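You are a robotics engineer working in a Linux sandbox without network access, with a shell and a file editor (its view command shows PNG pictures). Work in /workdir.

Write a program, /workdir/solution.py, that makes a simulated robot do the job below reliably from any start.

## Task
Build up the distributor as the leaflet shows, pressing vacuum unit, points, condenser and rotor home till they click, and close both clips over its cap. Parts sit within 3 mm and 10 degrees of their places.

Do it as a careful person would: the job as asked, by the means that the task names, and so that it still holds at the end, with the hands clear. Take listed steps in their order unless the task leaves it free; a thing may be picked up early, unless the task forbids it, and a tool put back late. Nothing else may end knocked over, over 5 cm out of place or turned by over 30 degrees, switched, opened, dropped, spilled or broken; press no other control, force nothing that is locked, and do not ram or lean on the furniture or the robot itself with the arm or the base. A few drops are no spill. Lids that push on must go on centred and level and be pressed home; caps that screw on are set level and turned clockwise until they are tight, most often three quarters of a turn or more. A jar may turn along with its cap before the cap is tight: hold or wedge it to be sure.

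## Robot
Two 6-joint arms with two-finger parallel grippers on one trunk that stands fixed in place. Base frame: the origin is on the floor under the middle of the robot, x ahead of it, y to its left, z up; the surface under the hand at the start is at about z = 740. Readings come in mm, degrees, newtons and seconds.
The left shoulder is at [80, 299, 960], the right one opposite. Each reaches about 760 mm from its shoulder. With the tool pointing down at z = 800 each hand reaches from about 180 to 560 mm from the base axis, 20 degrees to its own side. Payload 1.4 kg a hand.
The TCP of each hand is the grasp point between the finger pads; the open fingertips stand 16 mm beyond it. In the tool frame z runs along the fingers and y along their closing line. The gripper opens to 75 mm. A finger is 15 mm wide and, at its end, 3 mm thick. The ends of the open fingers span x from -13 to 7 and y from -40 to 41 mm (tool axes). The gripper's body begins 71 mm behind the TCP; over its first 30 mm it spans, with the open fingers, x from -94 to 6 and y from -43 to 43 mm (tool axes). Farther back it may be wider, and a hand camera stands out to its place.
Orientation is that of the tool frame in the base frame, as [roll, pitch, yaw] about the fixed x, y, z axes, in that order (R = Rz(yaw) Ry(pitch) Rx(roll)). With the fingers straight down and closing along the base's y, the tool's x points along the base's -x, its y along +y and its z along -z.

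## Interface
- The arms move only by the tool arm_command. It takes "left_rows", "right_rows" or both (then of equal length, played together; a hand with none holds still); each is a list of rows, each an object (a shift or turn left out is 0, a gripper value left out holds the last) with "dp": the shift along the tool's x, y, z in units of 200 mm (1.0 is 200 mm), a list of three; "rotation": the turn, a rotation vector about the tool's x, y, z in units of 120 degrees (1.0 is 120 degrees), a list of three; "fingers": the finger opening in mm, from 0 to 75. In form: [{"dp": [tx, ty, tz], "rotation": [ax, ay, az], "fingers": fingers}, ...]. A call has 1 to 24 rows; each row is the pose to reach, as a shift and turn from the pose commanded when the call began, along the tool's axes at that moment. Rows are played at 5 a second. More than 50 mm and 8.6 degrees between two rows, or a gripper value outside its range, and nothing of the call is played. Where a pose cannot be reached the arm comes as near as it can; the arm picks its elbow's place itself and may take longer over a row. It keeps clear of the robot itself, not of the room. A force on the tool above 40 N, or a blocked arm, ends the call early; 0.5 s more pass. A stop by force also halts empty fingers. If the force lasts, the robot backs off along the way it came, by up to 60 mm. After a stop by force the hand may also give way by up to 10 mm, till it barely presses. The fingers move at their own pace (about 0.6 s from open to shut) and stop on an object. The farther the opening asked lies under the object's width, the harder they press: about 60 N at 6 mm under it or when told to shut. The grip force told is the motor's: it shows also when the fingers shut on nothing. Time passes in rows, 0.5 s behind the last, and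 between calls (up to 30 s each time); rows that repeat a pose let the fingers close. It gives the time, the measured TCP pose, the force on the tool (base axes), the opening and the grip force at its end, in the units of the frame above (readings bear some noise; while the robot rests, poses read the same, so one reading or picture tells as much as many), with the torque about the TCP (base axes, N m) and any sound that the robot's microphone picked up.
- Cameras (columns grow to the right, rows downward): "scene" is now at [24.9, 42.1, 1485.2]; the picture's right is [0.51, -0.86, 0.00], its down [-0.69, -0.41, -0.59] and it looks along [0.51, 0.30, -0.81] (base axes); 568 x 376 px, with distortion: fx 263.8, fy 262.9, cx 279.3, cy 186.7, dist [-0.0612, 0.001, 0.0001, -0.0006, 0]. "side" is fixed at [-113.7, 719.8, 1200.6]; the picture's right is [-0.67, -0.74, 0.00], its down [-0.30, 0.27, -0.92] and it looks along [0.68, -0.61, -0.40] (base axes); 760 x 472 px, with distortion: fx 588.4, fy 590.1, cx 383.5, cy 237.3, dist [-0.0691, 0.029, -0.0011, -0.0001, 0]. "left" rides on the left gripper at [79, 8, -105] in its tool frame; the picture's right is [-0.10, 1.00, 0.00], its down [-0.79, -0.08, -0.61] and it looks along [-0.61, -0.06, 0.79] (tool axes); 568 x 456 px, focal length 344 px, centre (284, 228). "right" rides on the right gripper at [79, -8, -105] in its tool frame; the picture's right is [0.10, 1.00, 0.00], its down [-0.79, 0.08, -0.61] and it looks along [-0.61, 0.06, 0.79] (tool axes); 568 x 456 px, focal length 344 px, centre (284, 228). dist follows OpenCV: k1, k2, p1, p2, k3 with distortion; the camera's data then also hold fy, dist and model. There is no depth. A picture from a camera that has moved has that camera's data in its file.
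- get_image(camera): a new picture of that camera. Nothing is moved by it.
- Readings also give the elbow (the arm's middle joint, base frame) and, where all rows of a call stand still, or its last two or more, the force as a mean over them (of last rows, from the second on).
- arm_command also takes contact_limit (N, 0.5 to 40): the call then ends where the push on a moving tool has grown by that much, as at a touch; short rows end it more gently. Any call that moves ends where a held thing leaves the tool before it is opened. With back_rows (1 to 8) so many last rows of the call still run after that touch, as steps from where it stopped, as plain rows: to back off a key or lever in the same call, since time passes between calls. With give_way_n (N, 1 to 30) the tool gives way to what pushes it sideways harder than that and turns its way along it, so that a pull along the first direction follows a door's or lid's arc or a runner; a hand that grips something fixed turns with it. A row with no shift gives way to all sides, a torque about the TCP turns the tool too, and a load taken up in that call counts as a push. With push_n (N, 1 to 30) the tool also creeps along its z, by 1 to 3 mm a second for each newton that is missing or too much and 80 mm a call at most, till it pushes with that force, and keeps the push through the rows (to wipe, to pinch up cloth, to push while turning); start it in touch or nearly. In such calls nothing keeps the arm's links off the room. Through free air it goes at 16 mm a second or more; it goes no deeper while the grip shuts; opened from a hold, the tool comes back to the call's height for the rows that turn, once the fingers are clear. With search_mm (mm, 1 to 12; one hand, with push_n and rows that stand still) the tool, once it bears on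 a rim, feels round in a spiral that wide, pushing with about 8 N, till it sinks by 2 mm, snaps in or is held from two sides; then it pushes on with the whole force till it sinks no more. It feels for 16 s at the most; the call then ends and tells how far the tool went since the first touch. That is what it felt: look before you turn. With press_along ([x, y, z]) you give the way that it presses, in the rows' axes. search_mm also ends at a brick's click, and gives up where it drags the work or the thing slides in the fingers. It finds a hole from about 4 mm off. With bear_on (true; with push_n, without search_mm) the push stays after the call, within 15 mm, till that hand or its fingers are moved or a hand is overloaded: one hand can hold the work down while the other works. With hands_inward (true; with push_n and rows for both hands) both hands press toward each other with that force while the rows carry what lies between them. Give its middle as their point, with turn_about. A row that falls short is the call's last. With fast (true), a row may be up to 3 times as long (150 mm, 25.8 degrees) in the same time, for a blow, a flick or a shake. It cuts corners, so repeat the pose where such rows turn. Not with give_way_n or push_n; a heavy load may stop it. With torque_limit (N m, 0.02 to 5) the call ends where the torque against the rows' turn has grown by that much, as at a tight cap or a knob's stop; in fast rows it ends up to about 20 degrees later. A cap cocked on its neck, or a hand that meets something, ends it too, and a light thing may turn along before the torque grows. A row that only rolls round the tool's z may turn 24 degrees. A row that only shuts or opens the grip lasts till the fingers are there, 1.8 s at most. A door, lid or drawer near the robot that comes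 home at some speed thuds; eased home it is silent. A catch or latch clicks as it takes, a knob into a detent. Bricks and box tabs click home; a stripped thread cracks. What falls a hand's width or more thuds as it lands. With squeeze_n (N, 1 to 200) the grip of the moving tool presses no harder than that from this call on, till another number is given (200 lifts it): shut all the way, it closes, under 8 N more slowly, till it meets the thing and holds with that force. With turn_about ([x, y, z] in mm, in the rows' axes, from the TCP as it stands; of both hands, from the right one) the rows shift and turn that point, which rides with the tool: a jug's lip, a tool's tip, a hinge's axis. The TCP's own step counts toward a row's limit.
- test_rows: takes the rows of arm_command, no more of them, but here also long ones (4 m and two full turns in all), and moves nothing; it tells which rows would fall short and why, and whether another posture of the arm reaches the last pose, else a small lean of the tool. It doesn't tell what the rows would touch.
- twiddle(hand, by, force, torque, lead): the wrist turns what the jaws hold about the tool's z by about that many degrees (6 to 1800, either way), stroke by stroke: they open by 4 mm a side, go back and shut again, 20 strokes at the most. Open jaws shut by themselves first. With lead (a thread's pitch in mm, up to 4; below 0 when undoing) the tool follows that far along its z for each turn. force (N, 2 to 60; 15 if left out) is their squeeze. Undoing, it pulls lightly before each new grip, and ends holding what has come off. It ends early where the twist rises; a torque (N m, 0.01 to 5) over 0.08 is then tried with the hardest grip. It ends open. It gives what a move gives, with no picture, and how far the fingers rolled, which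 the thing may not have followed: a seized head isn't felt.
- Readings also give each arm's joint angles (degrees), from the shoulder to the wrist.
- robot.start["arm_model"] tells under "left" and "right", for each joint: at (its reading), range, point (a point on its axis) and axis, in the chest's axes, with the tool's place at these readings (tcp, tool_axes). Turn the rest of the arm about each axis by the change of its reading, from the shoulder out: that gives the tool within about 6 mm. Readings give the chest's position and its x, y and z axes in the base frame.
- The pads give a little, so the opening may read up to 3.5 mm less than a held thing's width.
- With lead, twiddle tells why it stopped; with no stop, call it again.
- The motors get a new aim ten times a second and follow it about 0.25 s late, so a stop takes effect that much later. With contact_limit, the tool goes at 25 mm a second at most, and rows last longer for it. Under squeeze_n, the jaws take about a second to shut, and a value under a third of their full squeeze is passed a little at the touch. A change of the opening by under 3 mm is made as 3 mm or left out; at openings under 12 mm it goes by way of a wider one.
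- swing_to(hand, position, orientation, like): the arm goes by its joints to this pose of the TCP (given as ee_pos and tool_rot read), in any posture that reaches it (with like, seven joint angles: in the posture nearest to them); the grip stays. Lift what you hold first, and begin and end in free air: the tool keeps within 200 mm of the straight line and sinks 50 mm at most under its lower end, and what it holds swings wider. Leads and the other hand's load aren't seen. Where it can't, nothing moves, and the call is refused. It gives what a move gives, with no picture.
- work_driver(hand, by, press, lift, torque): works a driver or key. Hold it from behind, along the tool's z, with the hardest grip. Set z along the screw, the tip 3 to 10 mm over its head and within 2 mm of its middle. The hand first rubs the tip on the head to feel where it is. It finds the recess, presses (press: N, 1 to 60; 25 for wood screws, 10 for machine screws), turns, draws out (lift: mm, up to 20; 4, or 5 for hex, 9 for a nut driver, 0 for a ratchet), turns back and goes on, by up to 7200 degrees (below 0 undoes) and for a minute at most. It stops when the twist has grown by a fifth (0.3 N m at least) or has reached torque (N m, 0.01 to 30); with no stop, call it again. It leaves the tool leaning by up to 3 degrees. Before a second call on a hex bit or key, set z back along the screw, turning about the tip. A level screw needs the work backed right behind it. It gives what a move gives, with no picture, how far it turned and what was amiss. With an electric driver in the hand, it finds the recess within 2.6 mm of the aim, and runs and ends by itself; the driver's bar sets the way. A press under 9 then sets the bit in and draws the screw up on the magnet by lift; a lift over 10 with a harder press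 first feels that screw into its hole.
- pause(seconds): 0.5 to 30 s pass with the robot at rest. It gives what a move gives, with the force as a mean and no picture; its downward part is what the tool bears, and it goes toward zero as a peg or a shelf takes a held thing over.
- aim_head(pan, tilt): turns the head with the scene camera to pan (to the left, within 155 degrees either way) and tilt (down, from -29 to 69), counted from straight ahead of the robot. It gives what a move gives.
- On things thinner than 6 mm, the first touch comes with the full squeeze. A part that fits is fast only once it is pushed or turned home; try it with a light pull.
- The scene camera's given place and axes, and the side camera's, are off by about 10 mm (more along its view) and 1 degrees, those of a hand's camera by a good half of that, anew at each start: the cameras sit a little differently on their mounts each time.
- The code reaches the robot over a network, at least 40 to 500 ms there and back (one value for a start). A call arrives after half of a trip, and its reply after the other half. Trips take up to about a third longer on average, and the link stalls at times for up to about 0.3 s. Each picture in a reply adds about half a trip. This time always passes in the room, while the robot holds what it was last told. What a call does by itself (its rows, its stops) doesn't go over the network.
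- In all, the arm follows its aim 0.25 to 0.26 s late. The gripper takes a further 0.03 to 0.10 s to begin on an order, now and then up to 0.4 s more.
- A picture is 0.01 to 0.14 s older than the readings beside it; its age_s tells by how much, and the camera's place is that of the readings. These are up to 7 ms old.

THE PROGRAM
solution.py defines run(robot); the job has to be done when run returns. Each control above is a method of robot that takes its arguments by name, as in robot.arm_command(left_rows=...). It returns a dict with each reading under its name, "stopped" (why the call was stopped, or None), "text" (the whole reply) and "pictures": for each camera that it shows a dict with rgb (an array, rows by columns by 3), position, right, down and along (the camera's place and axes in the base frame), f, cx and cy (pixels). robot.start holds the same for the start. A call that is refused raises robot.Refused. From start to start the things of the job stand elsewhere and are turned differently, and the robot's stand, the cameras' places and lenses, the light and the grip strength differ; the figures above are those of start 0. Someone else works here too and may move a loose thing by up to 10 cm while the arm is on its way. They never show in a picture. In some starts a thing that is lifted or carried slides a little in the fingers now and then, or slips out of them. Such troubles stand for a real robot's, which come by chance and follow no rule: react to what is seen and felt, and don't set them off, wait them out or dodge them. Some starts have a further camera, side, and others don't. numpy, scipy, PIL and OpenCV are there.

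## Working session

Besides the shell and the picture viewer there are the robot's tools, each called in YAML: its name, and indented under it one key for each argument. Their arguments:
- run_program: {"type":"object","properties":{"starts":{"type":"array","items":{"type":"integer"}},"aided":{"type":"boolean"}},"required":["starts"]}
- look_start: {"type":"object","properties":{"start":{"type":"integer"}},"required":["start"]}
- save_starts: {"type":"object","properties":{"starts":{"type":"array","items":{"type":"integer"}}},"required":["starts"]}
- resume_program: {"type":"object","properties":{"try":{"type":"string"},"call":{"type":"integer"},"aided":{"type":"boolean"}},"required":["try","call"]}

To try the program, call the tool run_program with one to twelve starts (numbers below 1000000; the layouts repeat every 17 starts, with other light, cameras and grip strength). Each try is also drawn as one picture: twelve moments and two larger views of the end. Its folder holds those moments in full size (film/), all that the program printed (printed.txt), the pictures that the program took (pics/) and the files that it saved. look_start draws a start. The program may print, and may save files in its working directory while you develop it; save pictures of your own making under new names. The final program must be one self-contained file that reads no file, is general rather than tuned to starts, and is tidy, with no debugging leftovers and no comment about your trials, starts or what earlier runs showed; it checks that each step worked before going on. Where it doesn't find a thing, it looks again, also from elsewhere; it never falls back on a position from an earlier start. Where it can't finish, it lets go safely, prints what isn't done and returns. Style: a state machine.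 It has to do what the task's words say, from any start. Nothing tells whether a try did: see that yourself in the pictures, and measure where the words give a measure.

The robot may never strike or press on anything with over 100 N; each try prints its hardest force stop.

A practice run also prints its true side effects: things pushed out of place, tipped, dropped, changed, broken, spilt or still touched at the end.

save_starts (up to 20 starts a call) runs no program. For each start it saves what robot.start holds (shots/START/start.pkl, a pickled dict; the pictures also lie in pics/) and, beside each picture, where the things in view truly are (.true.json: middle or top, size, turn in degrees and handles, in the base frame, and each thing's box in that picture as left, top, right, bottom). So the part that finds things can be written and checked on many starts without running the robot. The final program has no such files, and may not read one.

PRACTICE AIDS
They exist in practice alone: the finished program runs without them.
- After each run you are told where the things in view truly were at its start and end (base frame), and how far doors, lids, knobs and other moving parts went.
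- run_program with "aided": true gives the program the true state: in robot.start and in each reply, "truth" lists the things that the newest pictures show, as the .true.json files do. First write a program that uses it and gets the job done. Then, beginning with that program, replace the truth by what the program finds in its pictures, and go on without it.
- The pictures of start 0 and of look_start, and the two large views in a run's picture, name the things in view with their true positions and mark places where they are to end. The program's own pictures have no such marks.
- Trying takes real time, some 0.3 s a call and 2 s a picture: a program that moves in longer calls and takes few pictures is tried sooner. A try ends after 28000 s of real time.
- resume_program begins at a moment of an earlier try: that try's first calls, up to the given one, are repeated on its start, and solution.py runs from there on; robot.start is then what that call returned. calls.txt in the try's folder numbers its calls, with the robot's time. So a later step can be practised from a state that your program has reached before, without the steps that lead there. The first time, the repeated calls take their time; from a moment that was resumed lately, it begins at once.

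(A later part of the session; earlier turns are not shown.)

```bash
cd /workdir && cat src/kin0.py src/a_geom.py src/c_fit.py
```

```text
import math, time, pickle
import numpy as np, cv2
from scipy.spatial.transform import Rotation as Rot

def rx(a):
    c,s=math.cos(math.radians(a)),math.sin(math.radians(a)); return np.array([[1,0,0],[0,c,-s],[0,s,c]])
def ry(a):
    c,s=math.cos(math.radians(a)),math.sin(math.radians(a)); return np.array([[c,0,s],[0,1,0],[-s,0,c]])
def rz(a):
    c,s=math.cos(math.radians(a)),math.sin(math.radians(a)); return np.array([[c,-s,0],[s,c,0],[0,0,1]])
def pose(R=None,p=(0,0,0)):
    T=np.eye(4)
    if R is not None: T[:3,:3]=R
    T[:3,3]=p; return T
def inv(T): return pose(T[:3,:3].T,-T[:3,:3].T@T[:3,3])
def unit(v): v=np.asarray(v,float); return v/np.linalg.norm(v)
def rotvec(R): return Rot.from_matrix(R).as_rotvec(degrees=True)
def rotmat(v): return Rot.from_rotvec(v,degrees=True).as_matrix()
DOWN=np.diag([-1.,1,-1])
SIDE={'left':1,'right':-1}
QLO=np.array([-148,-88,2,-88,2,-118.]); QHI=np.array([173,118,175,88,178,118.])
FORE=math.hypot(245,60); FOREA=math.degrees(math.atan2(60,245))
def fk(hand,q):
    s=SIDE[hand]
    T=pose(rz(-s*q[0]),(60,300*s,960))@pose(ry(q[1]),(20,0,0))@pose(ry(q[2]-90),(0,0,264))@pose(ry(q[3]-90),(245,0,60))
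    return T@pose(rx(s*(q[4]-90)),(0,0,-74))@pose(rz(s*q[5]))@pose(DOWN,(-44,0,-166.3))
def ik(hand,T):
    s=SIDE[hand]; R=T[:3,:3]
    W=T[:3,3]-R@[44,0,166.3]-[60,300*s,960]
    az=math.degrees(math.atan2(W[1],W[0]))
    M=rz(-az)@R@DOWN
    pitch=math.degrees(math.atan2(M[0,2],M[2,2])); roll=-math.degrees(math.asin(np.clip(M[1,2],-1,1)))
    spin=math.degrees(math.atan2(M[1,0],M[1,1]))
    r=math.hypot(W[0],W[1])-20+74*math.sin(math.radians(pitch)); h=W[2]+74*math.cos(math.radians(pitch))
    d=math.hypot(r,h); c=(d*d-264**2-FORE**2)/(2*264*FORE)
    if abs(c)>1: return None
    bend=math.degrees(math.acos(c))
    q1=math.degrees(math.atan2(r,h)-math.atan2(FORE*math.sin(math.radians(bend)),264+FORE*c))
    q2=bend+FOREA
    return np.array([-s*az,q1,q2,pitch-q1-q2+180,90+s*roll,s*spin])
def margin(hand,T):
    q=ik(hand,T)
    if q is None: return -99
    lo=QLO.copy(); lo[2]=FOREA+8
    return float(min((q-lo).min(),(QHI-q).min()))
def read_pose(r,h): return pose(Rot.from_euler('xyz',r[h+'_tool_rot'],degrees=True).as_matrix(),r[h+'_ee_pos'])
def read_q(r,h): return np.array(r[h+'_joint angles'])[[0,1,3,4,5,6]]
def cam_pose(p): return pose(np.array([p['right'],p['down'],p['along']]).T,p['position'])
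def mount(h):
    s=SIDE[h]
    z=unit([-0.6092,-0.0597*s,0.7907]); x=np.array([-0.0975*s,0.9952,0]); x=unit(x-z*(x@z))
    return pose(np.array([x,np.cross(z,x),z]).T,(79.3,7.9*s,-104.8))
class Rig:
    def __init__(s,robot):
        s.robot=robot; s.r=robot.start; s.cmd={h:read_pose(s.r,h) for h in SIDE}; s.log=[]; s.pics=[]
    def swing(s,h,T):
        q=ik(h,T)
        kw={} if q is None else dict(like=[float(x) for x in np.insert(q,2,0)])
        s.r=s.robot.swing_to(hand=h,position=T[:3,3].tolist(),orientation=Rot.from_matrix(T[:3,:3]).as_euler('xyz',degrees=True).tolist(),**kw)
        s.cmd[h]=T.copy(); s.note('swing',h); return s.r
    def note(s,what,h):
        s.log.append((what,h,s.cmd[h].copy(),{k:v for k,v in s.r.items() if k not in('pictures','text')}))
    def move(s,h,T,fingers=None,mm=30,deg=7,hold=0,**kw):
        D=inv(s.cmd[h])@T; v=rotvec(D[:3,:3]); n=int(max(1,math.ceil(np.linalg.norm(D[:3,3])/mm),math.ceil(np.linalg.norm(v)/deg)))
        if n+hold>24:
            s.move(h,s.cmd[h]@pose(rotmat(v/2),D[:3,3]/2),fingers,mm,deg,0,**kw); return s.move(h,T,fingers,mm,deg,hold,**kw)
        rows=[]
        for k in list(range(1,n+1))+[n]*hold:
            row={'dp':(D[:3,3]*k/n/200).tolist(),'rotation':(v*k/n/120).tolist()}
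            if fingers is not None: row['fingers']=fingers
            rows.append(row)
        s.r=s.robot.arm_command(**{h+'_rows':rows},**kw); s.cmd[h]=T.copy(); s.note('move',h)
        if s.r['stopped']: print('STOP',s.r['stopped'])
        return s.r
    def pause(s,t,h='left'):
        s.r=s.robot.pause(seconds=t); s.note('pause',h); return s.r
    def look(s,c,tag=''):
        r=s.robot.get_image(camera=c); p=r['pictures'][c]
        s.pics.append(dict(p,cam=c,tag=tag,truth=r.get('truth'),r={k:v for k,v in s.r.items() if k not in('pictures','text','truth')})); return p
    def save(s):
        pickle.dump(dict(log=s.log,pics=s.pics),open('data.pkl','wb'))
def view_pose(target,d,yaw,pitch,off=21,roll=0):
    """tool pose whose camera sees target at distance d, off degrees from tool z"""
    R=rz(yaw)@ry(-pitch)@rx(roll)@DOWN
    ray=R@np.array([-math.sin(math.radians(off)),0,math.cos(math.radians(off))])
    return pose(R,np.array(target)-d*ray-R@[79,0,-105])
import itertools
import math
import time

import cv2
import numpy as np
from scipy.spatial.transform import Rotation

# ----------------------------------------------------------------------------------------------
# Poses: 4 x 4 matrices, millimetres and degrees
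# ----------------------------------------------------------------------------------------------

UP = np.array([0.0, 0.0, 1.0])
DOWN = np.diag([-1.0, 1.0, -1.0])
DEG = math.pi / 180


def sin(angle):
    return math.sin(angle * DEG)


def cos(angle):
    return math.cos(angle * DEG)


def rx(a):
    return np.array([[1, 0, 0], [0, cos(a), -sin(a)], [0, sin(a), cos(a)]])


def ry(a):
    return np.array([[cos(a), 0, sin(a)], [0, 1, 0], [-sin(a), 0, cos(a)]])


def rz(a):
    return np.array([[cos(a), -sin(a), 0], [sin(a), cos(a), 0], [0, 0, 1]])


def pose(rot=None, at=(0, 0, 0)):
    result = np.eye(4)
    if rot is not None:
        result[:3, :3] = rot
    result[:3, 3] = at
    return result


def shift(x, y, z):
    return pose(at=(x, y, z))


def inv(frame):
    return pose(frame[:3, :3].T, -frame[:3, :3].T @ frame[:3, 3])


def carry(frame, points):
    return np.asarray(points, float) @ frame[:3, :3].T + frame[:3, 3]


def norm(vector):
    return float(np.linalg.norm(vector))


def unit(vector):
    return np.asarray(vector, float) / max(norm(vector), 1e-12)


def rotvec(rot):
    return cv2.Rodrigues(np.ascontiguousarray(rot[:3, :3]))[0].ravel() / DEG


def rotmat(vector):
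    return cv2.Rodrigues(np.asarray(vector, float) * DEG)[0]


def step_pose(step):
    """The pose of six numbers: a shift and a rotation vector."""
    return pose(rotmat(step[3:]), step[:3])


def step_between(start, end):
    """The six numbers that lead from one pose to another, in the axes of the first."""
    delta = inv(start) @ end
    return np.concatenate([delta[:3, 3], rotvec(delta)])


def blend(start, end, share):
    return start @ step_pose(step_between(start, end) * share)


def heading(vector):
    return math.atan2(vector[1], vector[0]) / DEG


def angle_between(a, b):
    return math.acos(np.clip(unit(a) @ unit(b), -1, 1)) / DEG


def wrap(angle, period=360):
    return (angle + period / 2) % period - period / 2


# ----------------------------------------------------------------------------------------------
# Meshes
# ----------------------------------------------------------------------------------------------


class Mesh:
    """Triangles with a material each, and the edges that they share."""

    def __init__(self, *solids):
        starts = np.cumsum([0] + [len(s[0]) for s in solids])
        self.points = np.vstack([s[0] for s in solids])
        faces = np.vstack([s[1] + start for s, start in zip(solids, starts)])
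        material = np.concatenate([s[2] for s in solids])
        corners = self.points[faces]
        normals = np.cross(corners[:, 1] - corners[:, 0], corners[:, 2] - corners[:, 0])
        area = np.linalg.norm(normals, axis=1) / 2
        real = area > 1e-6
        self.faces, self.material, self.area = faces[real], material[real], area[real]
        self.normals = normals[real] / (2 * self.area[:, None])
        sharing = {}
        for index, face in enumerate(self.faces.tolist()):
            for a, b in zip(face, face[1:] + face[:1]):
                sharing.setdefault((min(a, b), max(a, b)), []).append(index)
        table = np.array([[*edge, *both] for edge, both in sharing.items() if len(both) == 2])
        bend = np.sum(self.normals[table[:, 2]] * self.normals[table[:, 3]], axis=1)
        sharp = (bend < cos(28)) | (self.material[table[:, 2]] != self.material[table[:, 3]])
        useful = sharp | (bend < 0.99999)
        self.edges, self.edge_faces, self.sharp = table[useful, :2], table[useful, 2:], sharp[useful]
        self.low, self.high = self.points.min(axis=0), self.points.max(axis=0)
        self.middle = (self.low + self.high) / 2
        self.radius = float(np.linalg.norm(self.points - self.middle, axis=1).max())


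def loft(rings, material, caps=True):
    """A skin over rings of points, each counter-clockwise as seen from the next."""
    count = len(rings[0])
    materials = material if isinstance(material, list) else [material] * (len(rings) - 1)
    here = np.arange(count)
    beside = (here + 1) % count
    faces, kinds = [], []
    for level, kind in enumerate(materials):
        a, b = here + level * count, beside + level * count
        faces += [np.stack([a, b, b + count], 1), np.stack([a, b + count, a + count], 1)]
        kinds += [kind] * (2 * count)
    if caps:
        fan = np.stack([np.zeros(count - 2, int), here[1:-1], here[2:]], 1)
        faces += [fan[:, ::-1], fan + (len(rings) - 1) * count]
        kinds += [materials[0]] * (count - 2) + [materials[-1]] * (count - 2)
    return np.vstack(rings).astype(float), np.vstack(faces), np.array(kinds)


def lathe(profile, material, sides=20, caps=True):
    """A solid of revolution about z from (radius, height) pairs."""
    turn = np.arange(sides) * 2 * math.pi / sides
    return loft([np.stack([r * np.cos(turn), r * np.sin(turn), np.full(sides, z)], 1)
                 for r, z in profile], material, caps)


def rectangle(x0, x1, y0, y1, z):
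    return np.array([[x0, y0, z], [x1, y0, z], [x1, y1, z], [x0, y1, z]], float)


def box(x0, x1, y0, y1, z0, z1, material):
    return loft([rectangle(x0, x1, y0, y1, z0), rectangle(x0, x1, y0, y1, z1)], material)


def placed(solid, rot=None, at=(0, 0, 0)):
    return carry(pose(rot, at), solid[0]), solid[1], solid[2]


def flatted(solid, low=-np.inf, high=np.inf):
    """The solid with flats cut at two values of x."""
    points = solid[0].copy()
    points[:, 0] = np.clip(points[:, 0], low, high)
    return points, solid[1], solid[2]


def both_ways(*solids):
    """The solids and their copies after half a turn about z."""
    return [placed(solid, rz(turn)) for turn in (0, 180) for solid in solids]
# ----------------------------------------------------------------------------------------------
# Fitting meshes to pictures
# ----------------------------------------------------------------------------------------------


class Picture:
    """An undistorted camera picture with its colour gradients."""

    def __init__(self, data):
        rgb = np.asarray(data["rgb"], np.uint8)
        self.focal, self.centre = float(data["f"]), np.array([data["cx"], data["cy"]], float) - 0.5
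        self.size = np.array(rgb.shape[1::-1])
        if "dist" in data:
            lens = [[self.focal, 0, self.centre[0]], [0, data["fy"], self.centre[1]], [0, 0, 1]]
            ideal = [lens[0], [0, self.focal, self.centre[1]], lens[2]]
            rgb = cv2.undistort(rgb, np.array(lens), np.asarray(data["dist"], float), None, np.array(ideal))
        axes = np.array([data["right"], data["down"], data["along"]]).T
        self.frame = pose(Rotation.from_matrix(axes).as_matrix(), data["position"])
        self.rgb = cv2.GaussianBlur(rgb.astype(np.float32), (0, 0), 0.6)
        self.dx = cv2.Scharr(self.rgb, cv2.CV_32F, 1, 0, scale=1 / 32)
        self.dy = cv2.Scharr(self.rgb, cv2.CV_32F, 0, 1, scale=1 / 32)

    def project(self, points):
        """Pixels of points in the camera's axes."""
        return points[..., :2] / np.maximum(points[..., 2:], 1.0) * self.focal + self.centre

    def rays(self, pixels):
        flat = (np.asarray(pixels, float) - self.centre) / self.focal
        return np.concatenate([flat, np.ones_like(flat[..., :1])], axis=-1)

    def holds(self, pixels, border=3):
        return np.all((pixels >= border) & (pixels <= self.size - 1 - border), axis=-1)

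    def edge_strength(self, pixels, normals):
        """How clearly an edge runs through the pixels (n x m x 2) across the normals (n x 2)."""
        dx, dy = sample(self.dx, pixels), sample(self.dy, pixels)
        nx, ny = normals[:, 0, None, None], normals[:, 1, None, None]
        across = np.sqrt(np.mean((dx * nx + dy * ny) ** 2, axis=2))
        along = np.sqrt(np.mean((dx * ny - dy * nx) ** 2, axis=2))
        level = sample(self.rgb, pixels).mean(axis=2)
        return np.maximum(across - along, 0) / (0.035 * level + 2.5)


def sample(image, pixels):
    pixels = np.asarray(pixels, np.float32)
    return cv2.remap(image, pixels[..., 0], pixels[..., 1], cv2.INTER_LINEAR, borderMode=cv2.BORDER_REPLICATE)


class Scenery:
    """The triangles that face a camera, ready to be hit by its rays."""

    def __init__(self, picture, bodies):
        corners, normals, owner, material = [], [], [], []
        for index, (mesh, frame) in enumerate(bodies):
            triangles = carry(frame, mesh.points)[mesh.faces]
            turned = mesh.normals @ frame[:3, :3].T
            keep = (np.sum(turned * triangles[:, 0], axis=1) < -1e-3) & (triangles[:, :, 2].min(axis=1) > 5)
            corners.append(triangles[keep])
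            normals.append(turned[keep])
            material.append(mesh.material[keep])
            owner.append(np.full(keep.sum(), index))
        corners, normals = np.vstack(corners), np.vstack(normals)
        self.picture = picture
        self.normals = np.vstack([normals, np.zeros(3)])
        self.owner, self.material = np.concatenate(owner + [[-1]]), np.concatenate(material + [[-1]])
        pixels = picture.project(corners)
        self.low, self.high = pixels.min(axis=1), pixels.max(axis=1)
        self.walls = np.cross(np.roll(corners, -1, axis=1), corners)
        self.nearness = normals / np.sum(normals * corners[:, 0], axis=1, keepdims=True)

    def hit(self, pixels):
        """The nearest triangle at each pixel (-1 for none) and its depth."""
        face, depth = np.full(len(pixels), -1), np.full(len(pixels), 1e5)
        rays = self.picture.rays(pixels)
        tiles = np.floor(pixels / 48).astype(int) @ [1, 1000]
        for tile in np.unique(tiles):
            these = np.nonzero(tiles == tile)[0]
            near = np.nonzero(np.all((self.high >= pixels[these].min(axis=0))
                                     & (self.low <= pixels[these].max(axis=0)), axis=1))[0]
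            if len(near):
                ray = rays[these]
                inside = (ray @ self.walls[near, 0].T >= 0) & (ray @ self.walls[near, 1].T >= 0)
                nearness = (ray @ self.nearness[near].T) * (inside & (ray @ self.walls[near, 2].T >= 0))
                best = nearness.max(axis=1)
                face[these] = np.where(best > 0, near[nearness.argmax(axis=1)], -1)
                depth[these] = 1 / np.maximum(best, 1e-5)
        return face, depth


class Outline:
    """Points on the edges of a mesh that a picture ought to show."""

    def __init__(self, picture, mesh, frame, others=(), spacing=3.0):
        points = carry(frame, mesh.points)
        facing = np.sum(mesh.normals @ frame[:3, :3].T * points[mesh.faces[:, 0]], axis=1) < 0
        fronts = facing[mesh.edge_faces].sum(axis=1)
        edges = mesh.edges[(fronts == 1) | (mesh.sharp & (fronts == 2))]
        edges = edges[points[edges, 2].min(axis=1) > 20]
        span = picture.project(points[edges[:, 1]]) - picture.project(points[edges[:, 0]])
        length = np.linalg.norm(span, axis=1) + 1e-9
        count = np.clip(np.ceil(length / spacing), 1, 200).astype(int)
        which = np.repeat(np.arange(len(edges)), count)
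        share = ((np.arange(len(which)) - (np.cumsum(count) - count)[which] + 0.5) / count[which])[:, None]
        local = mesh.points[edges[which, 0]] * (1 - share) + mesh.points[edges[which, 1]] * share
        seen = carry(frame, local)
        pixels = picture.project(seen)
        normals = (span[:, ::-1] * [1, -1] / length[:, None])[which]
        scenery = Scenery(picture, [(mesh, frame), *others])
        face, depth = scenery.hit(np.vstack([pixels, pixels + 0.4 * normals, pixels - 0.4 * normals]))
        (_, one, two), (middle, first, second) = face.reshape(3, -1), depth.reshape(3, -1)
        differ = ((scenery.material[one] != scenery.material[two]) | (np.abs(first - second) > 4)
                  | (np.sum(scenery.normals[one] * scenery.normals[two], axis=1) < cos(25)))
        own = (scenery.owner[one] == 0) | (scenery.owner[two] == 0)
        keep = differ & own & (middle > seen[:, 2] - 0.3) & picture.holds(pixels)
        self.local, self.pixels, self.normals = local[keep], pixels[keep], normals[keep]
        self.length = (length / count)[which][keep]
        self.sides = np.stack([scenery.material[one], scenery.material[two]], 1)[keep]
        self.source = (edges[which][keep], share[keep])


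def pixel_slopes(picture, frame, local, normals):
    """How far edge points move across their edges for each of the six numbers of a step."""
    seen = carry(frame, local)
    across = np.column_stack([normals, -np.sum(normals * seen[:, :2], axis=1) / seen[:, 2]])
    across = (across * picture.focal / seen[:, 2:]) @ frame[:3, :3]
    return np.hstack([across, np.cross(local, across) * DEG])


def edge_peaks(picture, outline, reach):
    """The places and clearness of the edges that lie across each outline point."""
    offsets = np.arange(-reach - 0.5, reach + 0.75, 0.5)
    strength = picture.edge_strength(outline.pixels[:, None] + offsets[None, :, None] * outline.normals[:, None],
                                     outline.normals)
    strength = cv2.GaussianBlur(strength, (3, 1), 0)
    before, here, after = strength[:, :-2], strength[:, 1:-1], strength[:, 2:]
    peak = (here > before) & (here >= after)
    places = offsets[1:-1] + 0.25 * (after - before) / np.maximum(2 * here - before - after, 1e-6) * peak
    return places, peak * here ** 2 / (here ** 2 + 0.6)


def match_edges(places, clearness, moved, width):
    """Each point's distance to its likeliest edge and the trust in that edge."""
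    odds = clearness * np.exp(-0.5 * ((places - moved[:, None]) / width) ** 2)
    total = odds.sum(axis=1) + 1e-9
    return (odds * places).sum(axis=1) / total - moved, total / (total + 0.35)
```

```bash
cd /workdir && cat dev.py mdl.py
```

```text
"""development helpers"""
import sys,pickle,glob,os
def load_src(*names):
    g={}
    for n in names: exec(compile(open(f'/workdir/src/{n}.py').read(),f'/workdir/src/{n}.py','exec'),g)
    return g
from dev import *
globals().update(load_src('a_geom','c_fit'))
np.set_printoptions(precision=2,suppress=True,linewidth=170)
ALU,BLUE,STEEL,DARK,BRASS,RED,ORANGE,MAROON,BAND,BLACK,WOOD,FINGER=range(12)
class P(dict):
    __getattr__=dict.__getitem__
def clip(p):
    # shut: z up from pivot, +y outward
    return [box(-p.cw,p.cw,-p.ct,p.ct,0,p.cl,STEEL),box(-p.cw,p.cw,-p.ch,0,p.cl-p.cht,p.cl,STEEL),
            placed(box(-p.cw,p.cw,-p.ct,p.ct,0,p.tl,STEEL),rx(-p.ta),(0,0,p.tz))]
def house(p):
    s=[box(-p.bx,p.bx,-p.by,p.by,0,p.bz,BLUE),box(-p.px,p.px,-p.py,p.py,p.bz,p.pz,BLUE)]
    s+=[placed(lathe([(p.sr,p.bz),(p.sr,p.bz+p.sh)],STEEL,14),None,(a*p.sx,b*p.sy,0)) for a in(-1,1) for b in(-1,1)]
    s+=[lathe([(p.r0,p.z0-10),(p.r0,p.z0),(p.ro,p.z0),(p.ro,p.zr),(p.ri+p.ch1,p.zr),(p.ri,p.zr-p.ch1),(p.ri,p.zf),(p.rb+p.ch2,p.zf),(p.rb,p.zf-p.ch2),(p.rb,p.zf-30)],[ALU]*8+[BLACK],48)]
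    w=math.sqrt(p.ri**2-p.fx**2); a=math.asin(w/p.ri); t=np.linspace(-a,a,9)
    s+=[loft([np.stack([p.ri*np.cos(t),p.ri*np.sin(t),0*t+z],1) for z in(p.zf,p.fz)],ALU)]
    s+=both_ways(box(p.l0,p.l1,-p.lw,p.lw,p.lz0,p.lz1,ALU))
    s+=[placed(lathe([(p.vo,20),(p.vo,p.vx),(p.vi+p.ch3,p.vx),(p.vi,p.vx-p.ch3),(p.vi,p.vx-14)],[ALU]*3+[BLACK],24),ry(-90),(0,0,p.vz))]
    s+=both_ways(box(p.e0,p.e1,44,p.ey,p.ez0,p.ez1,ALU),box(-p.e1,-p.e0,44,p.ey,p.ez0,p.ez1,ALU))
    s+=both_ways(*[placed(c,rx(-75),(0,56.2,66)) for c in clip(p)])
    return s
HP=P(bx=55,by=60,bz=8,px=20,py=20,pz=38,sr=4.5,sh=1,sx=43,sy=48,r0=14,z0=60,ro=46,zr=78,ri=41.7,ch1=1,zf=66,rb=6.3,ch2=1.2,fx=33.5,fz=75,l0=45,l1=50,lw=11,lz0=66,lz1=77,
     vo=10,vx=46,vi=6.2,ch3=1,vz=50,e0=7,e1=9.5,ey=60,ez0=60,ez1=70,cw=6,ct=1,cl=40,ch=8,cht=2,tl=14,ta=35,tz=39)
def draw(pic,items,z=3,box=None,img=None,faint=False):
    im=cv2.resize(pic.raw[:,:,::-1] if img is None else img,None,fx=z,fy=z,interpolation=cv2.INTER_CUBIC)
    allp=[]
    for o,col in items:
        for u in o.pixels: cv2.circle(im,tuple(np.round(((u+.5)*z-.5)*8).astype(int)),6,col,-1,cv2.LINE_AA,3)
        allp.append(o.pixels)
    if box is None:
        allp=np.vstack(allp); lo=np.maximum(allp.min(0)-10,0); hi=allp.max(0)+10; box=(*lo,*hi)
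    b=(np.array(box)*z).astype(int)
    return im[b[1]:b[3],b[0]:b[2]][::-1,::-1]
def tile(ims,cols,labels=None):
    h=max(i.shape[0] for i in ims); w=max(i.shape[1] for i in ims); rows=(len(ims)+cols-1)//cols
    M=np.zeros((rows*h,cols*w,3),np.uint8)
    for k,i in enumerate(ims):
        M[k//cols*h:k//cols*h+i.shape[0],k%cols*w:k%cols*w+i.shape[1]]=i
        if labels: cv2.putText(M,str(labels[k]),(k%cols*w+3,k//cols*h+16),0,.55,(0,255,255),2)
    return M
def getpic(p):
    q=Picture(p); q.raw=p['rgb']; return q
def slide(pic,o,R=40):
    st=np.arange(-R,R+1,1.5); d=np.stack(np.meshgrid(st,st),-1).reshape(-1,2)
    k=np.random.default_rng(0).permutation(len(o.pixels))[:350]
    s=pic.edge_strength(o.pixels[k][:,None]+d[None],o.normals[k]); s=s**2/(s**2+.6)
    sc=(s*o.length[k,None]).sum(0)/o.length[k].sum()
    return d[sc.argmax()],sc.max()
def fit6(pic,mesh,T,others=(),widths=(4,2.5,1.5,1,0.8),sig=(10,10,10,5,5,5)):
    T0=T; L0=np.diag(1/np.array(sig,float)**2)
    for w in widths:
        o=Outline(pic,mesh,T,others)
        if len(o.pixels)<10: return T,0,o
        pl,cl=edge_peaks(pic,o,max(3,2.5*w)); J=pixel_slopes(pic,T,o.local,o.normals); x=np.zeros(6); x0=step_between(T0,T)
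        for it in range(8):
            r,tr=match_edges(pl,cl,J@x,w); W=tr*o.length/(10*w*w)
            x=x+np.linalg.solve(J.T@(J*W[:,None])+L0,J.T@(W*r)-L0@(x+x0))
        T=T@step_pose(x)
    return T,float((tr*o.length).sum()/o.length.sum()),Outline(pic,mesh,T,others)
def coarse(pic,mesh,T,others=(),R=45):
    o=Outline(pic,mesh,T,others); d,s=slide(pic,o,R); c=o.pixels.mean(0)
    a,b=unit(pic.rays(c)),unit(pic.rays(c+d))
    return pose(rotmat(np.cross(a,b)/DEG))@T,s
def refine(builder,prm,free,views,widths,sigp=2.0,sigT=(1.5,1.5,1.5,.5,.5,.5),others=None,verbose=True):
    """views: list of [pic,T(cam<-obj)]; joint fit of dimensions and per-view poses"""
    prm=P(prm); p0=dict(prm); T0=[v[1].copy() for v in views]; k=len(free); L0=np.diag(1/np.array(sigT,float)**2)
    for w in widths:
        cache={}; data=[]
        for vi,(pic,T) in enumerate(views):
            args=getattr(pic,'args',())
            if args not in cache:
                m=Mesh(*builder(prm,*args)); dV=[]
                for n in free:
                    q=P(prm); q[n]+=0.01; dV.append((np.vstack([s[0] for s in builder(q,*args)])-m.points)/0.01)
                cache[args]=m,np.array(dV).reshape(k,len(m.points),3)
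            m,dV=cache[args]
            o=Outline(pic,m,T,others(pic,T) if others else ()); pl,cl=edge_peaks(pic,o,max(3,2.5*w)); J=pixel_slopes(pic,T,o.local,o.normals)
            e,sh=o.source; dP=dV[:,e[:,0]]*(1-sh)+dV[:,e[:,1]]*sh
            data.append((pl,cl,J,np.einsum('knj,nj->nk',dP,J[:,:3]),o.length,step_between(T0[vi],T)))
        n=len(views); x=np.zeros(k+6*n)
        for it in range(10):
            A=np.zeros((len(x),len(x))); b=np.zeros(len(x)); sc=[]
            A[:k,:k]+=np.eye(k)/sigp**2; b[:k]-=(x[:k]+np.array([prm[f]-p0[f] for f in free]))/sigp**2
            for i,(pl,cl,J,K,ln,x0) in enumerate(data):
                idx=np.r_[0:k,k+6*i:k+6*i+6]; JJ=np.hstack([K,J]); r,tr=match_edges(pl,cl,JJ@x[idx],w); W=tr*ln/(10*w*w)
                A[np.ix_(idx,idx)]+=JJ.T@(JJ*W[:,None]); b[idx]+=JJ.T@(W*r); s=idx[k:]; Li=getattr(views[i][0],'L0',L0); A[np.ix_(s,s)]+=Li; b[s]-=Li@(x[s]+x0); sc.append((tr*ln).sum()/max(ln.sum(),1))
            x+=np.linalg.solve(A,b)
        for j,f in enumerate(free): prm[f]=prm[f]+x[j]
        for i,v in enumerate(views): v[1]=v[1]@step_pose(x[k+6*i:k+6*i+6])
    sd=np.sqrt(np.diag(np.linalg.inv(A)))[:k]
    if verbose: print('score',np.array(sc),np.mean(sc)); print(', '.join(f'{f}={prm[f]:.2f}'+('?' if s>.25 else '') for f,s in zip(free,sd)))
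    return prm
def ortho(pic,T,z,lo,hi,S=8,grid=10,R=None):
    xs=np.arange(lo[0],hi[0],1/S); ys=np.arange(hi[1],lo[1],-1/S); g=np.stack(np.meshgrid(xs,ys),-1)
    X=np.dstack([g,np.full(g.shape[:2],float(z))]); X=X if R is None else X@R.T
    u=pic.project(carry(T,X)).astype(np.float32); im=cv2.remap(pic.raw[:,:,::-1],u[...,0],u[...,1],cv2.INTER_CUBIC)
    for x in range(int(math.ceil(lo[0]/grid)*grid),int(hi[0]),grid):
        for y in range(int(math.ceil(lo[1]/grid)*grid),int(hi[1]),grid):
            cv2.drawMarker(im,(int((x-lo[0])*S),int((hi[1]-y)*S)),(255,0,255) if x*y==0 else (0,255,0),cv2.MARKER_CROSS,5,1)
    return im
def accum(views,curve,lo,hi,S=20,cell=0.15,grid=1):
    """edge evidence for a family of curves curve(a,b)->(n,k,3) points along each curve"""
    a=np.arange(lo[0],hi[0],cell); b=np.arange(hi[1],lo[1],-cell); A,B=np.meshgrid(a,b); A=A.ravel();B=B.ravel(); acc=np.zeros(len(A)); 
    X,dX=curve(A,B)
    for pic,T in views:
        u=pic.project(carry(T,X)); t=pic.project(carry(T,X+0.1*dX))-u; t/=np.linalg.norm(t,axis=2,keepdims=True)+1e-9
        for c in range(0,len(A),30000):
            sl=slice(c,c+30000); dx,dy=sample(pic.dx,u[sl]),sample(pic.dy,u[sl]); tx,ty=t[sl,:,:1],t[sl,:,1:]
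            s=np.maximum(np.sqrt(((dx*ty-dy*tx)**2).mean(2))-np.sqrt(((dx*tx+dy*ty)**2).mean(2)),0)
            acc[sl]+=(np.minimum(s,12)*pic.holds(u[sl])).mean(1)
    acc=acc.reshape(len(b),len(a)); acc=(acc-acc.min())/np.ptp(acc)
    im=cv2.applyColorMap((cv2.resize(acc,None,fx=S*cell,fy=S*cell,interpolation=cv2.INTER_CUBIC).clip(0,1)*255).astype(np.uint8),cv2.COLORMAP_INFERNO)
    for x in range(int(math.ceil(lo[0])),int(hi[0])+1):
        for y in range(int(math.ceil(lo[1])),int(hi[1])+1):
            if x%5==0 and y%5==0:
                c=(int((x-lo[0])*S),int((hi[1]-y)*S)); cv2.drawMarker(im,c,(0,255,0),cv2.MARKER_CROSS,5,1); cv2.putText(im,f'{x},{y}',(c[0]+2,c[1]-2),0,.33,(0,255,0),1)
    from scipy.ndimage import maximum_filter
    pk=np.argwhere((acc==maximum_filter(acc,7))&(acc>.3)); pk=sorted(pk,key=lambda p:-acc[tuple(p)])[:14]
    print(' '.join(f'({a[j]:.1f},{b[i]:.1f}):{acc[i,j]:.2f}' for i,j in pk))
    return im
def circles(R=np.eye(3),at=(0,0,0),n=36,arc=(0,360)):
    t=np.radians(np.linspace(*arc,n,endpoint=False))
    def f(r,z):
        X=np.stack([r[:,None]*np.cos(t),r[:,None]*np.sin(t),z[:,None]+0*t],-1); d=np.stack([-np.sin(t),np.cos(t),0*t],-1)[None]
        return X@R.T+at,d@R.T
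    return f
def lines(axis,t0,t1,n=10,mirror=False):
    t=np.linspace(t0,t1,n)
    def f(a,b):
        c=[a[:,None]+0*t,b[:,None]+0*t]; c.insert(axis,t+0*a[:,None]); X=np.stack(c,-1)
        if mirror: X=np.concatenate([X,X*[-1,-1,1]],1)
        return X,np.eye(3)[axis]
    return f
def pocket(cx,cy,a,b,w,z0,z1,c):
    R=lambda g,z:rectangle(cx-a-g,cx+a+g,cy-b-g,cy+b+g,z)
    return loft([R(w,z0),R(w,z1),R(c,z1),R(0,z1-c),R(0,z0)],STEEL,caps=False)
def plate(p):
    return [flatted(lathe([(p.rb,0),(p.R,0),(p.R,p.t),(p.rb,p.t)],STEEL,48,caps=False),high=p.fx),
      lathe([(p.ro,p.t),(p.ro,p.h-p.c1),(p.ro-p.c1,p.h),(p.rb+p.c2,p.h),(p.rb,p.h-p.c2),(p.rb,0)],BRASS,24,caps=False),
      pocket(p.ax,p.ay,p.aa,p.ab,p.w,p.t,p.pz,p.pc),pocket(p.bx,p.by,p.ba,p.bb,p.w,p.t,p.pz,p.pc),
      placed(lathe([(p.sr,p.t),(p.sr,p.sz)],STEEL,12),None,(p.s1x,p.s1y,0)),placed(lathe([(p.sr,p.t),(p.sr,p.sz)],STEEL,12),None,(p.s2x,p.s2y,0))]
PP=P(rb=6.3,R=41,t=4,fx=33,ro=11,h=18,c1=.8,c2=1,ax=0,ay=24,aa=14.4,ab=7.4,w=1.8,pz=8,pc=.8,bx=0,by=-25,ba=12.4,bb=8.4,sr=2.8,sz=5.5,s1x=-31,s1y=0,s2x=23,s2y=0)
def vac(p):  # axis along x, plug tip at x=0 pointing +x
    pr=[(p.n2,-p.L),(p.n1,-p.L+p.nl),(p.n0,-p.L+p.nl),(p.n0,-p.x7),(p.r6,-p.x6),(p.rc,-p.x5),(p.rc,-p.x4),(p.rr,-p.x4),(p.rr,-p.x3),(p.rc,-p.x3),(p.rc,-p.x2),(p.r1,-p.x1b),(p.rn,-p.x1),(p.rn,-p.x0),(p.rp,-p.x0),(p.rp,-p.cp),(p.rp-p.cp,0)]
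    return [placed(lathe(pr,[BRASS]*14+[STEEL]*2,32),ry(90))]
VP=P(n2=2.2,n1=3.5,n0=2.5,nl=4,L=63,x7=49,r6=18,x6=47,rc=21,x5=43,x4=37.5,rr=22.5,x3=34.5,x2=29,r1=17,x1b=25,rn=10,x1=23,x0=12,rp=6,cp=1)
def points(p):
    return [box(-p.a,p.a,-p.b,p.b,0,p.t,STEEL),box(-p.r0,-p.r1,-p.rb,p.rb,p.t,p.rz,RED),box(p.w0,p.w1,-p.wb,p.wb,p.t,p.wz,STEEL),
       placed(lathe([(p.pr,p.rz),(p.pr,p.rz+p.ph)],BRASS,10),None,(-(p.r0+p.r1)/2,0,0))]
TP=P(a=14,b=7,t=3,r0=14,r1=2,rb=7,rz=16,w0=11.5,w1=14,wb=7,wz=16,pr=2.5,ph=1)
def cond(p):
    pr=[(p.re,-p.le),(p.re,-p.l),(p.r-p.c,-p.l),(p.r,-p.l+p.c),(p.r,-p.lb),(p.r+.2,-p.lb),(p.r+.2,p.lb)]; pr=pr[:6]+[(r,-z) for r,z in pr[:6]][::-1]
    return [box(-p.a,p.a,-p.b,p.b,0,p.t,STEEL),placed(lathe(pr,[BLACK,STEEL,STEEL,STEEL,BAND,BAND,BAND,STEEL,STEEL,STEEL,BLACK],20),ry(90),(0,0,p.z)),box(-p.sl,p.sl,-p.sb,p.sb,p.t,p.sz,STEEL)]
CP=P(a=12,b=8,t=2,re=4.5,le=12,l=11.5,r=7.5,c=1,lb=4,z=9.5,sl=4,sb=7.6,sz=8)
def shaft(p):
    s=[flatted(lathe([(p.rs-p.tc,0),(p.rs,p.tc),(p.rs,p.tz)],STEEL,20),-p.tw,p.tw),lathe([(p.rs,p.tz),(p.rs,p.c0)],STEEL,20),lathe([(p.rc,p.c0),(p.rc,p.d0)],STEEL,20),
       lathe([(p.R,p.d0),(p.R,p.d1)],DARK,48),lathe([(p.rh,p.d1),(p.rh,p.h1)],STEEL,24),lathe([(p.rn,p.h1),(p.rn,p.n1)],STEEL,20),
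       flatted(lathe([(p.rt,p.n1),(p.rt,p.L-p.ct),(p.rt-p.ct,p.L)],STEEL,20),-p.fw,p.fw)]
    return s+both_ways(placed(lathe([(p.pr,p.d1),(p.pr,p.pz-p.pc),(p.pr-p.pc,p.pz)],STEEL,10),None,(p.px,p.py,0)),placed(lathe([(p.qr,p.d1),(p.qr,p.qz)],STEEL,8),None,(p.qx,p.qy,0)))
SP=P(rs=6,tc=.5,tz=6,tw=2,c0=58,rc=9,d0=68,R=35,d1=71,rh=12,h1=76,rn=6,n1=82,rt=5,ct=1,L=94,fw=5.1,pr=1.8,pz=82,pc=.6,px=0,py=22,qr=1.3,qz=77,qx=30,qy=-11)
def weight(p): # origin on the shaft axis; hole at angle 0, body counter-clockwise
    t=np.radians(np.linspace(0,p.arc,13)); sec=lambda a:np.array([[r*math.cos(a),r*math.sin(a),z] for r,z in((p.r0,0),(p.r0,p.h),(p.r1,p.h),(p.r1,0))])
    t2=np.radians(np.linspace(180,360,11)); 
    rings=[sec(a) for a in t]
    c=(p.r0+p.r1)/2; e=(p.r1-p.r0)/2
    ends=[np.array([[c+sx*e*math.cos(a),-e*math.sin(a),z] for sx,z in((-1,0),(-1,p.h),(1,p.h),(1,0))]) for a in np.radians(np.linspace(80,16,5))]
    return [loft(ends+rings,DARK),placed(lathe([(p.rh,-.05),(p.rh,p.h+.05)],BLACK,12),None,(p.hx,p.hy,0))]
WP=P(r0=15,r1=29,h=9,arc=80,rh=2.4,hx=22,hy=0)
def rotor(p):
    return [lathe([(p.r,0),(p.r,p.h)],ORANGE,28),box(0,p.a,-p.b,p.b,p.z0,p.h,ORANGE),box(p.s0,p.s1,-p.sb,p.sb,p.h,p.sz,BRASS)]
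RP=P(r=12,h=17,a=27,b=6.5,z0=9,s0=-3,s1=30,sb=3.3,sz=18)
def cap(p):
    s=[lathe([(p.r0,0),(p.r0,p.z1),(p.r2,p.z2),(p.r3,p.z3),(p.r4,p.z4),(p.r5,p.z5),(p.r6,p.z6)],MAROON,48)]
    tower=lambda r,z0,z1,rb:[lathe([(r,z0),(r,z1-p.tc),(r-p.tc,z1),(rb,z1),(p.ri,z1),(p.ri,z1-8)],[MAROON,MAROON,MAROON,BRASS,BLACK],16)]
    s+=tower(p.cr,p.z5,p.cz,p.rb)+[placed(t,None,rz(60*k)@[p.tp,0,0]) for k in range(6) for t in tower(p.tr,p.z3,p.tz,p.rb)]
    return s+both_ways(box(-p.lw,p.lw,44,p.ly,p.lz0,p.lz1,MAROON))
KP=P(r0=49.5,z1=8,r2=48,z2=11,r3=46,z3=58,r4=38,z4=65,r5=22,z5=70,r6=8,z6=72,cr=9,cz=100,tr=6.5,tz=80,tp=33,tc=1,rb=4.2,ri=3,lw=7,ly=53,lz0=16,lz1=23)
def block(p): return [box(-p.a,p.a,-p.a,p.a,0,p.h,WOOD),lathe([(p.r,p.h-5),(p.r,p.h+.05)],BLACK,16)]
BP=P(a=22,h=40,r=7)
MODELS=dict(house=(house,HP),plate=(plate,PP),vac=(vac,VP),points=(points,TP),cond=(cond,CP),shaft=(shaft,SP),weight=(weight,WP),rotor=(rotor,RP),cap=(cap,KP),block=(block,BP))
def search(pics,cams,mesh,cands,R=5,stepmm=1):
    st=np.arange(-R,R+.1,stepmm); d=np.stack(np.meshgrid(st,st),-1).reshape(-1,2); d=np.c_[d,0*d[:,0]]; best=(-1,None)
    for T in cands:
        sc=0
        for pic,C in zip(pics,cams):
            o=Outline(pic,mesh,inv(C)@T,spacing=5)
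            if len(o.pixels)<5: continue
            u=pic.project(carry(inv(C),carry(T,o.local)[:,None]+d[None])); s=pic.edge_strength(u,o.normals); sc=sc+(s**2/(s**2+.6)*o.length[:,None]).sum(0)/o.length.sum()
        if np.max(sc)>best[0]: best=(np.max(sc),pose(None,d[np.argmax(sc)])@T)
    return best

FZ=[-62,-50,-35,-20,-8,2,10,16]
def fingers(p,op):
    rings=[np.array([[p[f'f{k}'],p[f'j{k}'],z],[p[f'n{k}'],p[f'i{k}'],z],[p[f'm{k}'],p[f'i{k}']+p[f't{k}'],z],[p[f'f{k}'],p[f'j{k}']+p[f'u{k}'],z]])+[0,op/2,0] for k,z in enumerate(FZ)]
    return [loft(rings,FINGER),loft([r[::-1]*[1,-1,1] for r in rings],FINGER)]
FP=P()
for k,(f,n,t,u,i) in enumerate(zip([-92,-64,-42,-27,-17,-10,-6,-3],[6,6,6,6,6,6,5,4],[28,24,17,11,6.5,4.5,3,1.5],[8,8,7,6,5,4,3,1.5],[2,1.5,1,.5,0,0,0,0])):
    FP.update({f'f{k}':f,f'n{k}':n,f'm{k}':n,f't{k}':t,f'u{k}':u,f'i{k}':i,f'j{k}':i})
```

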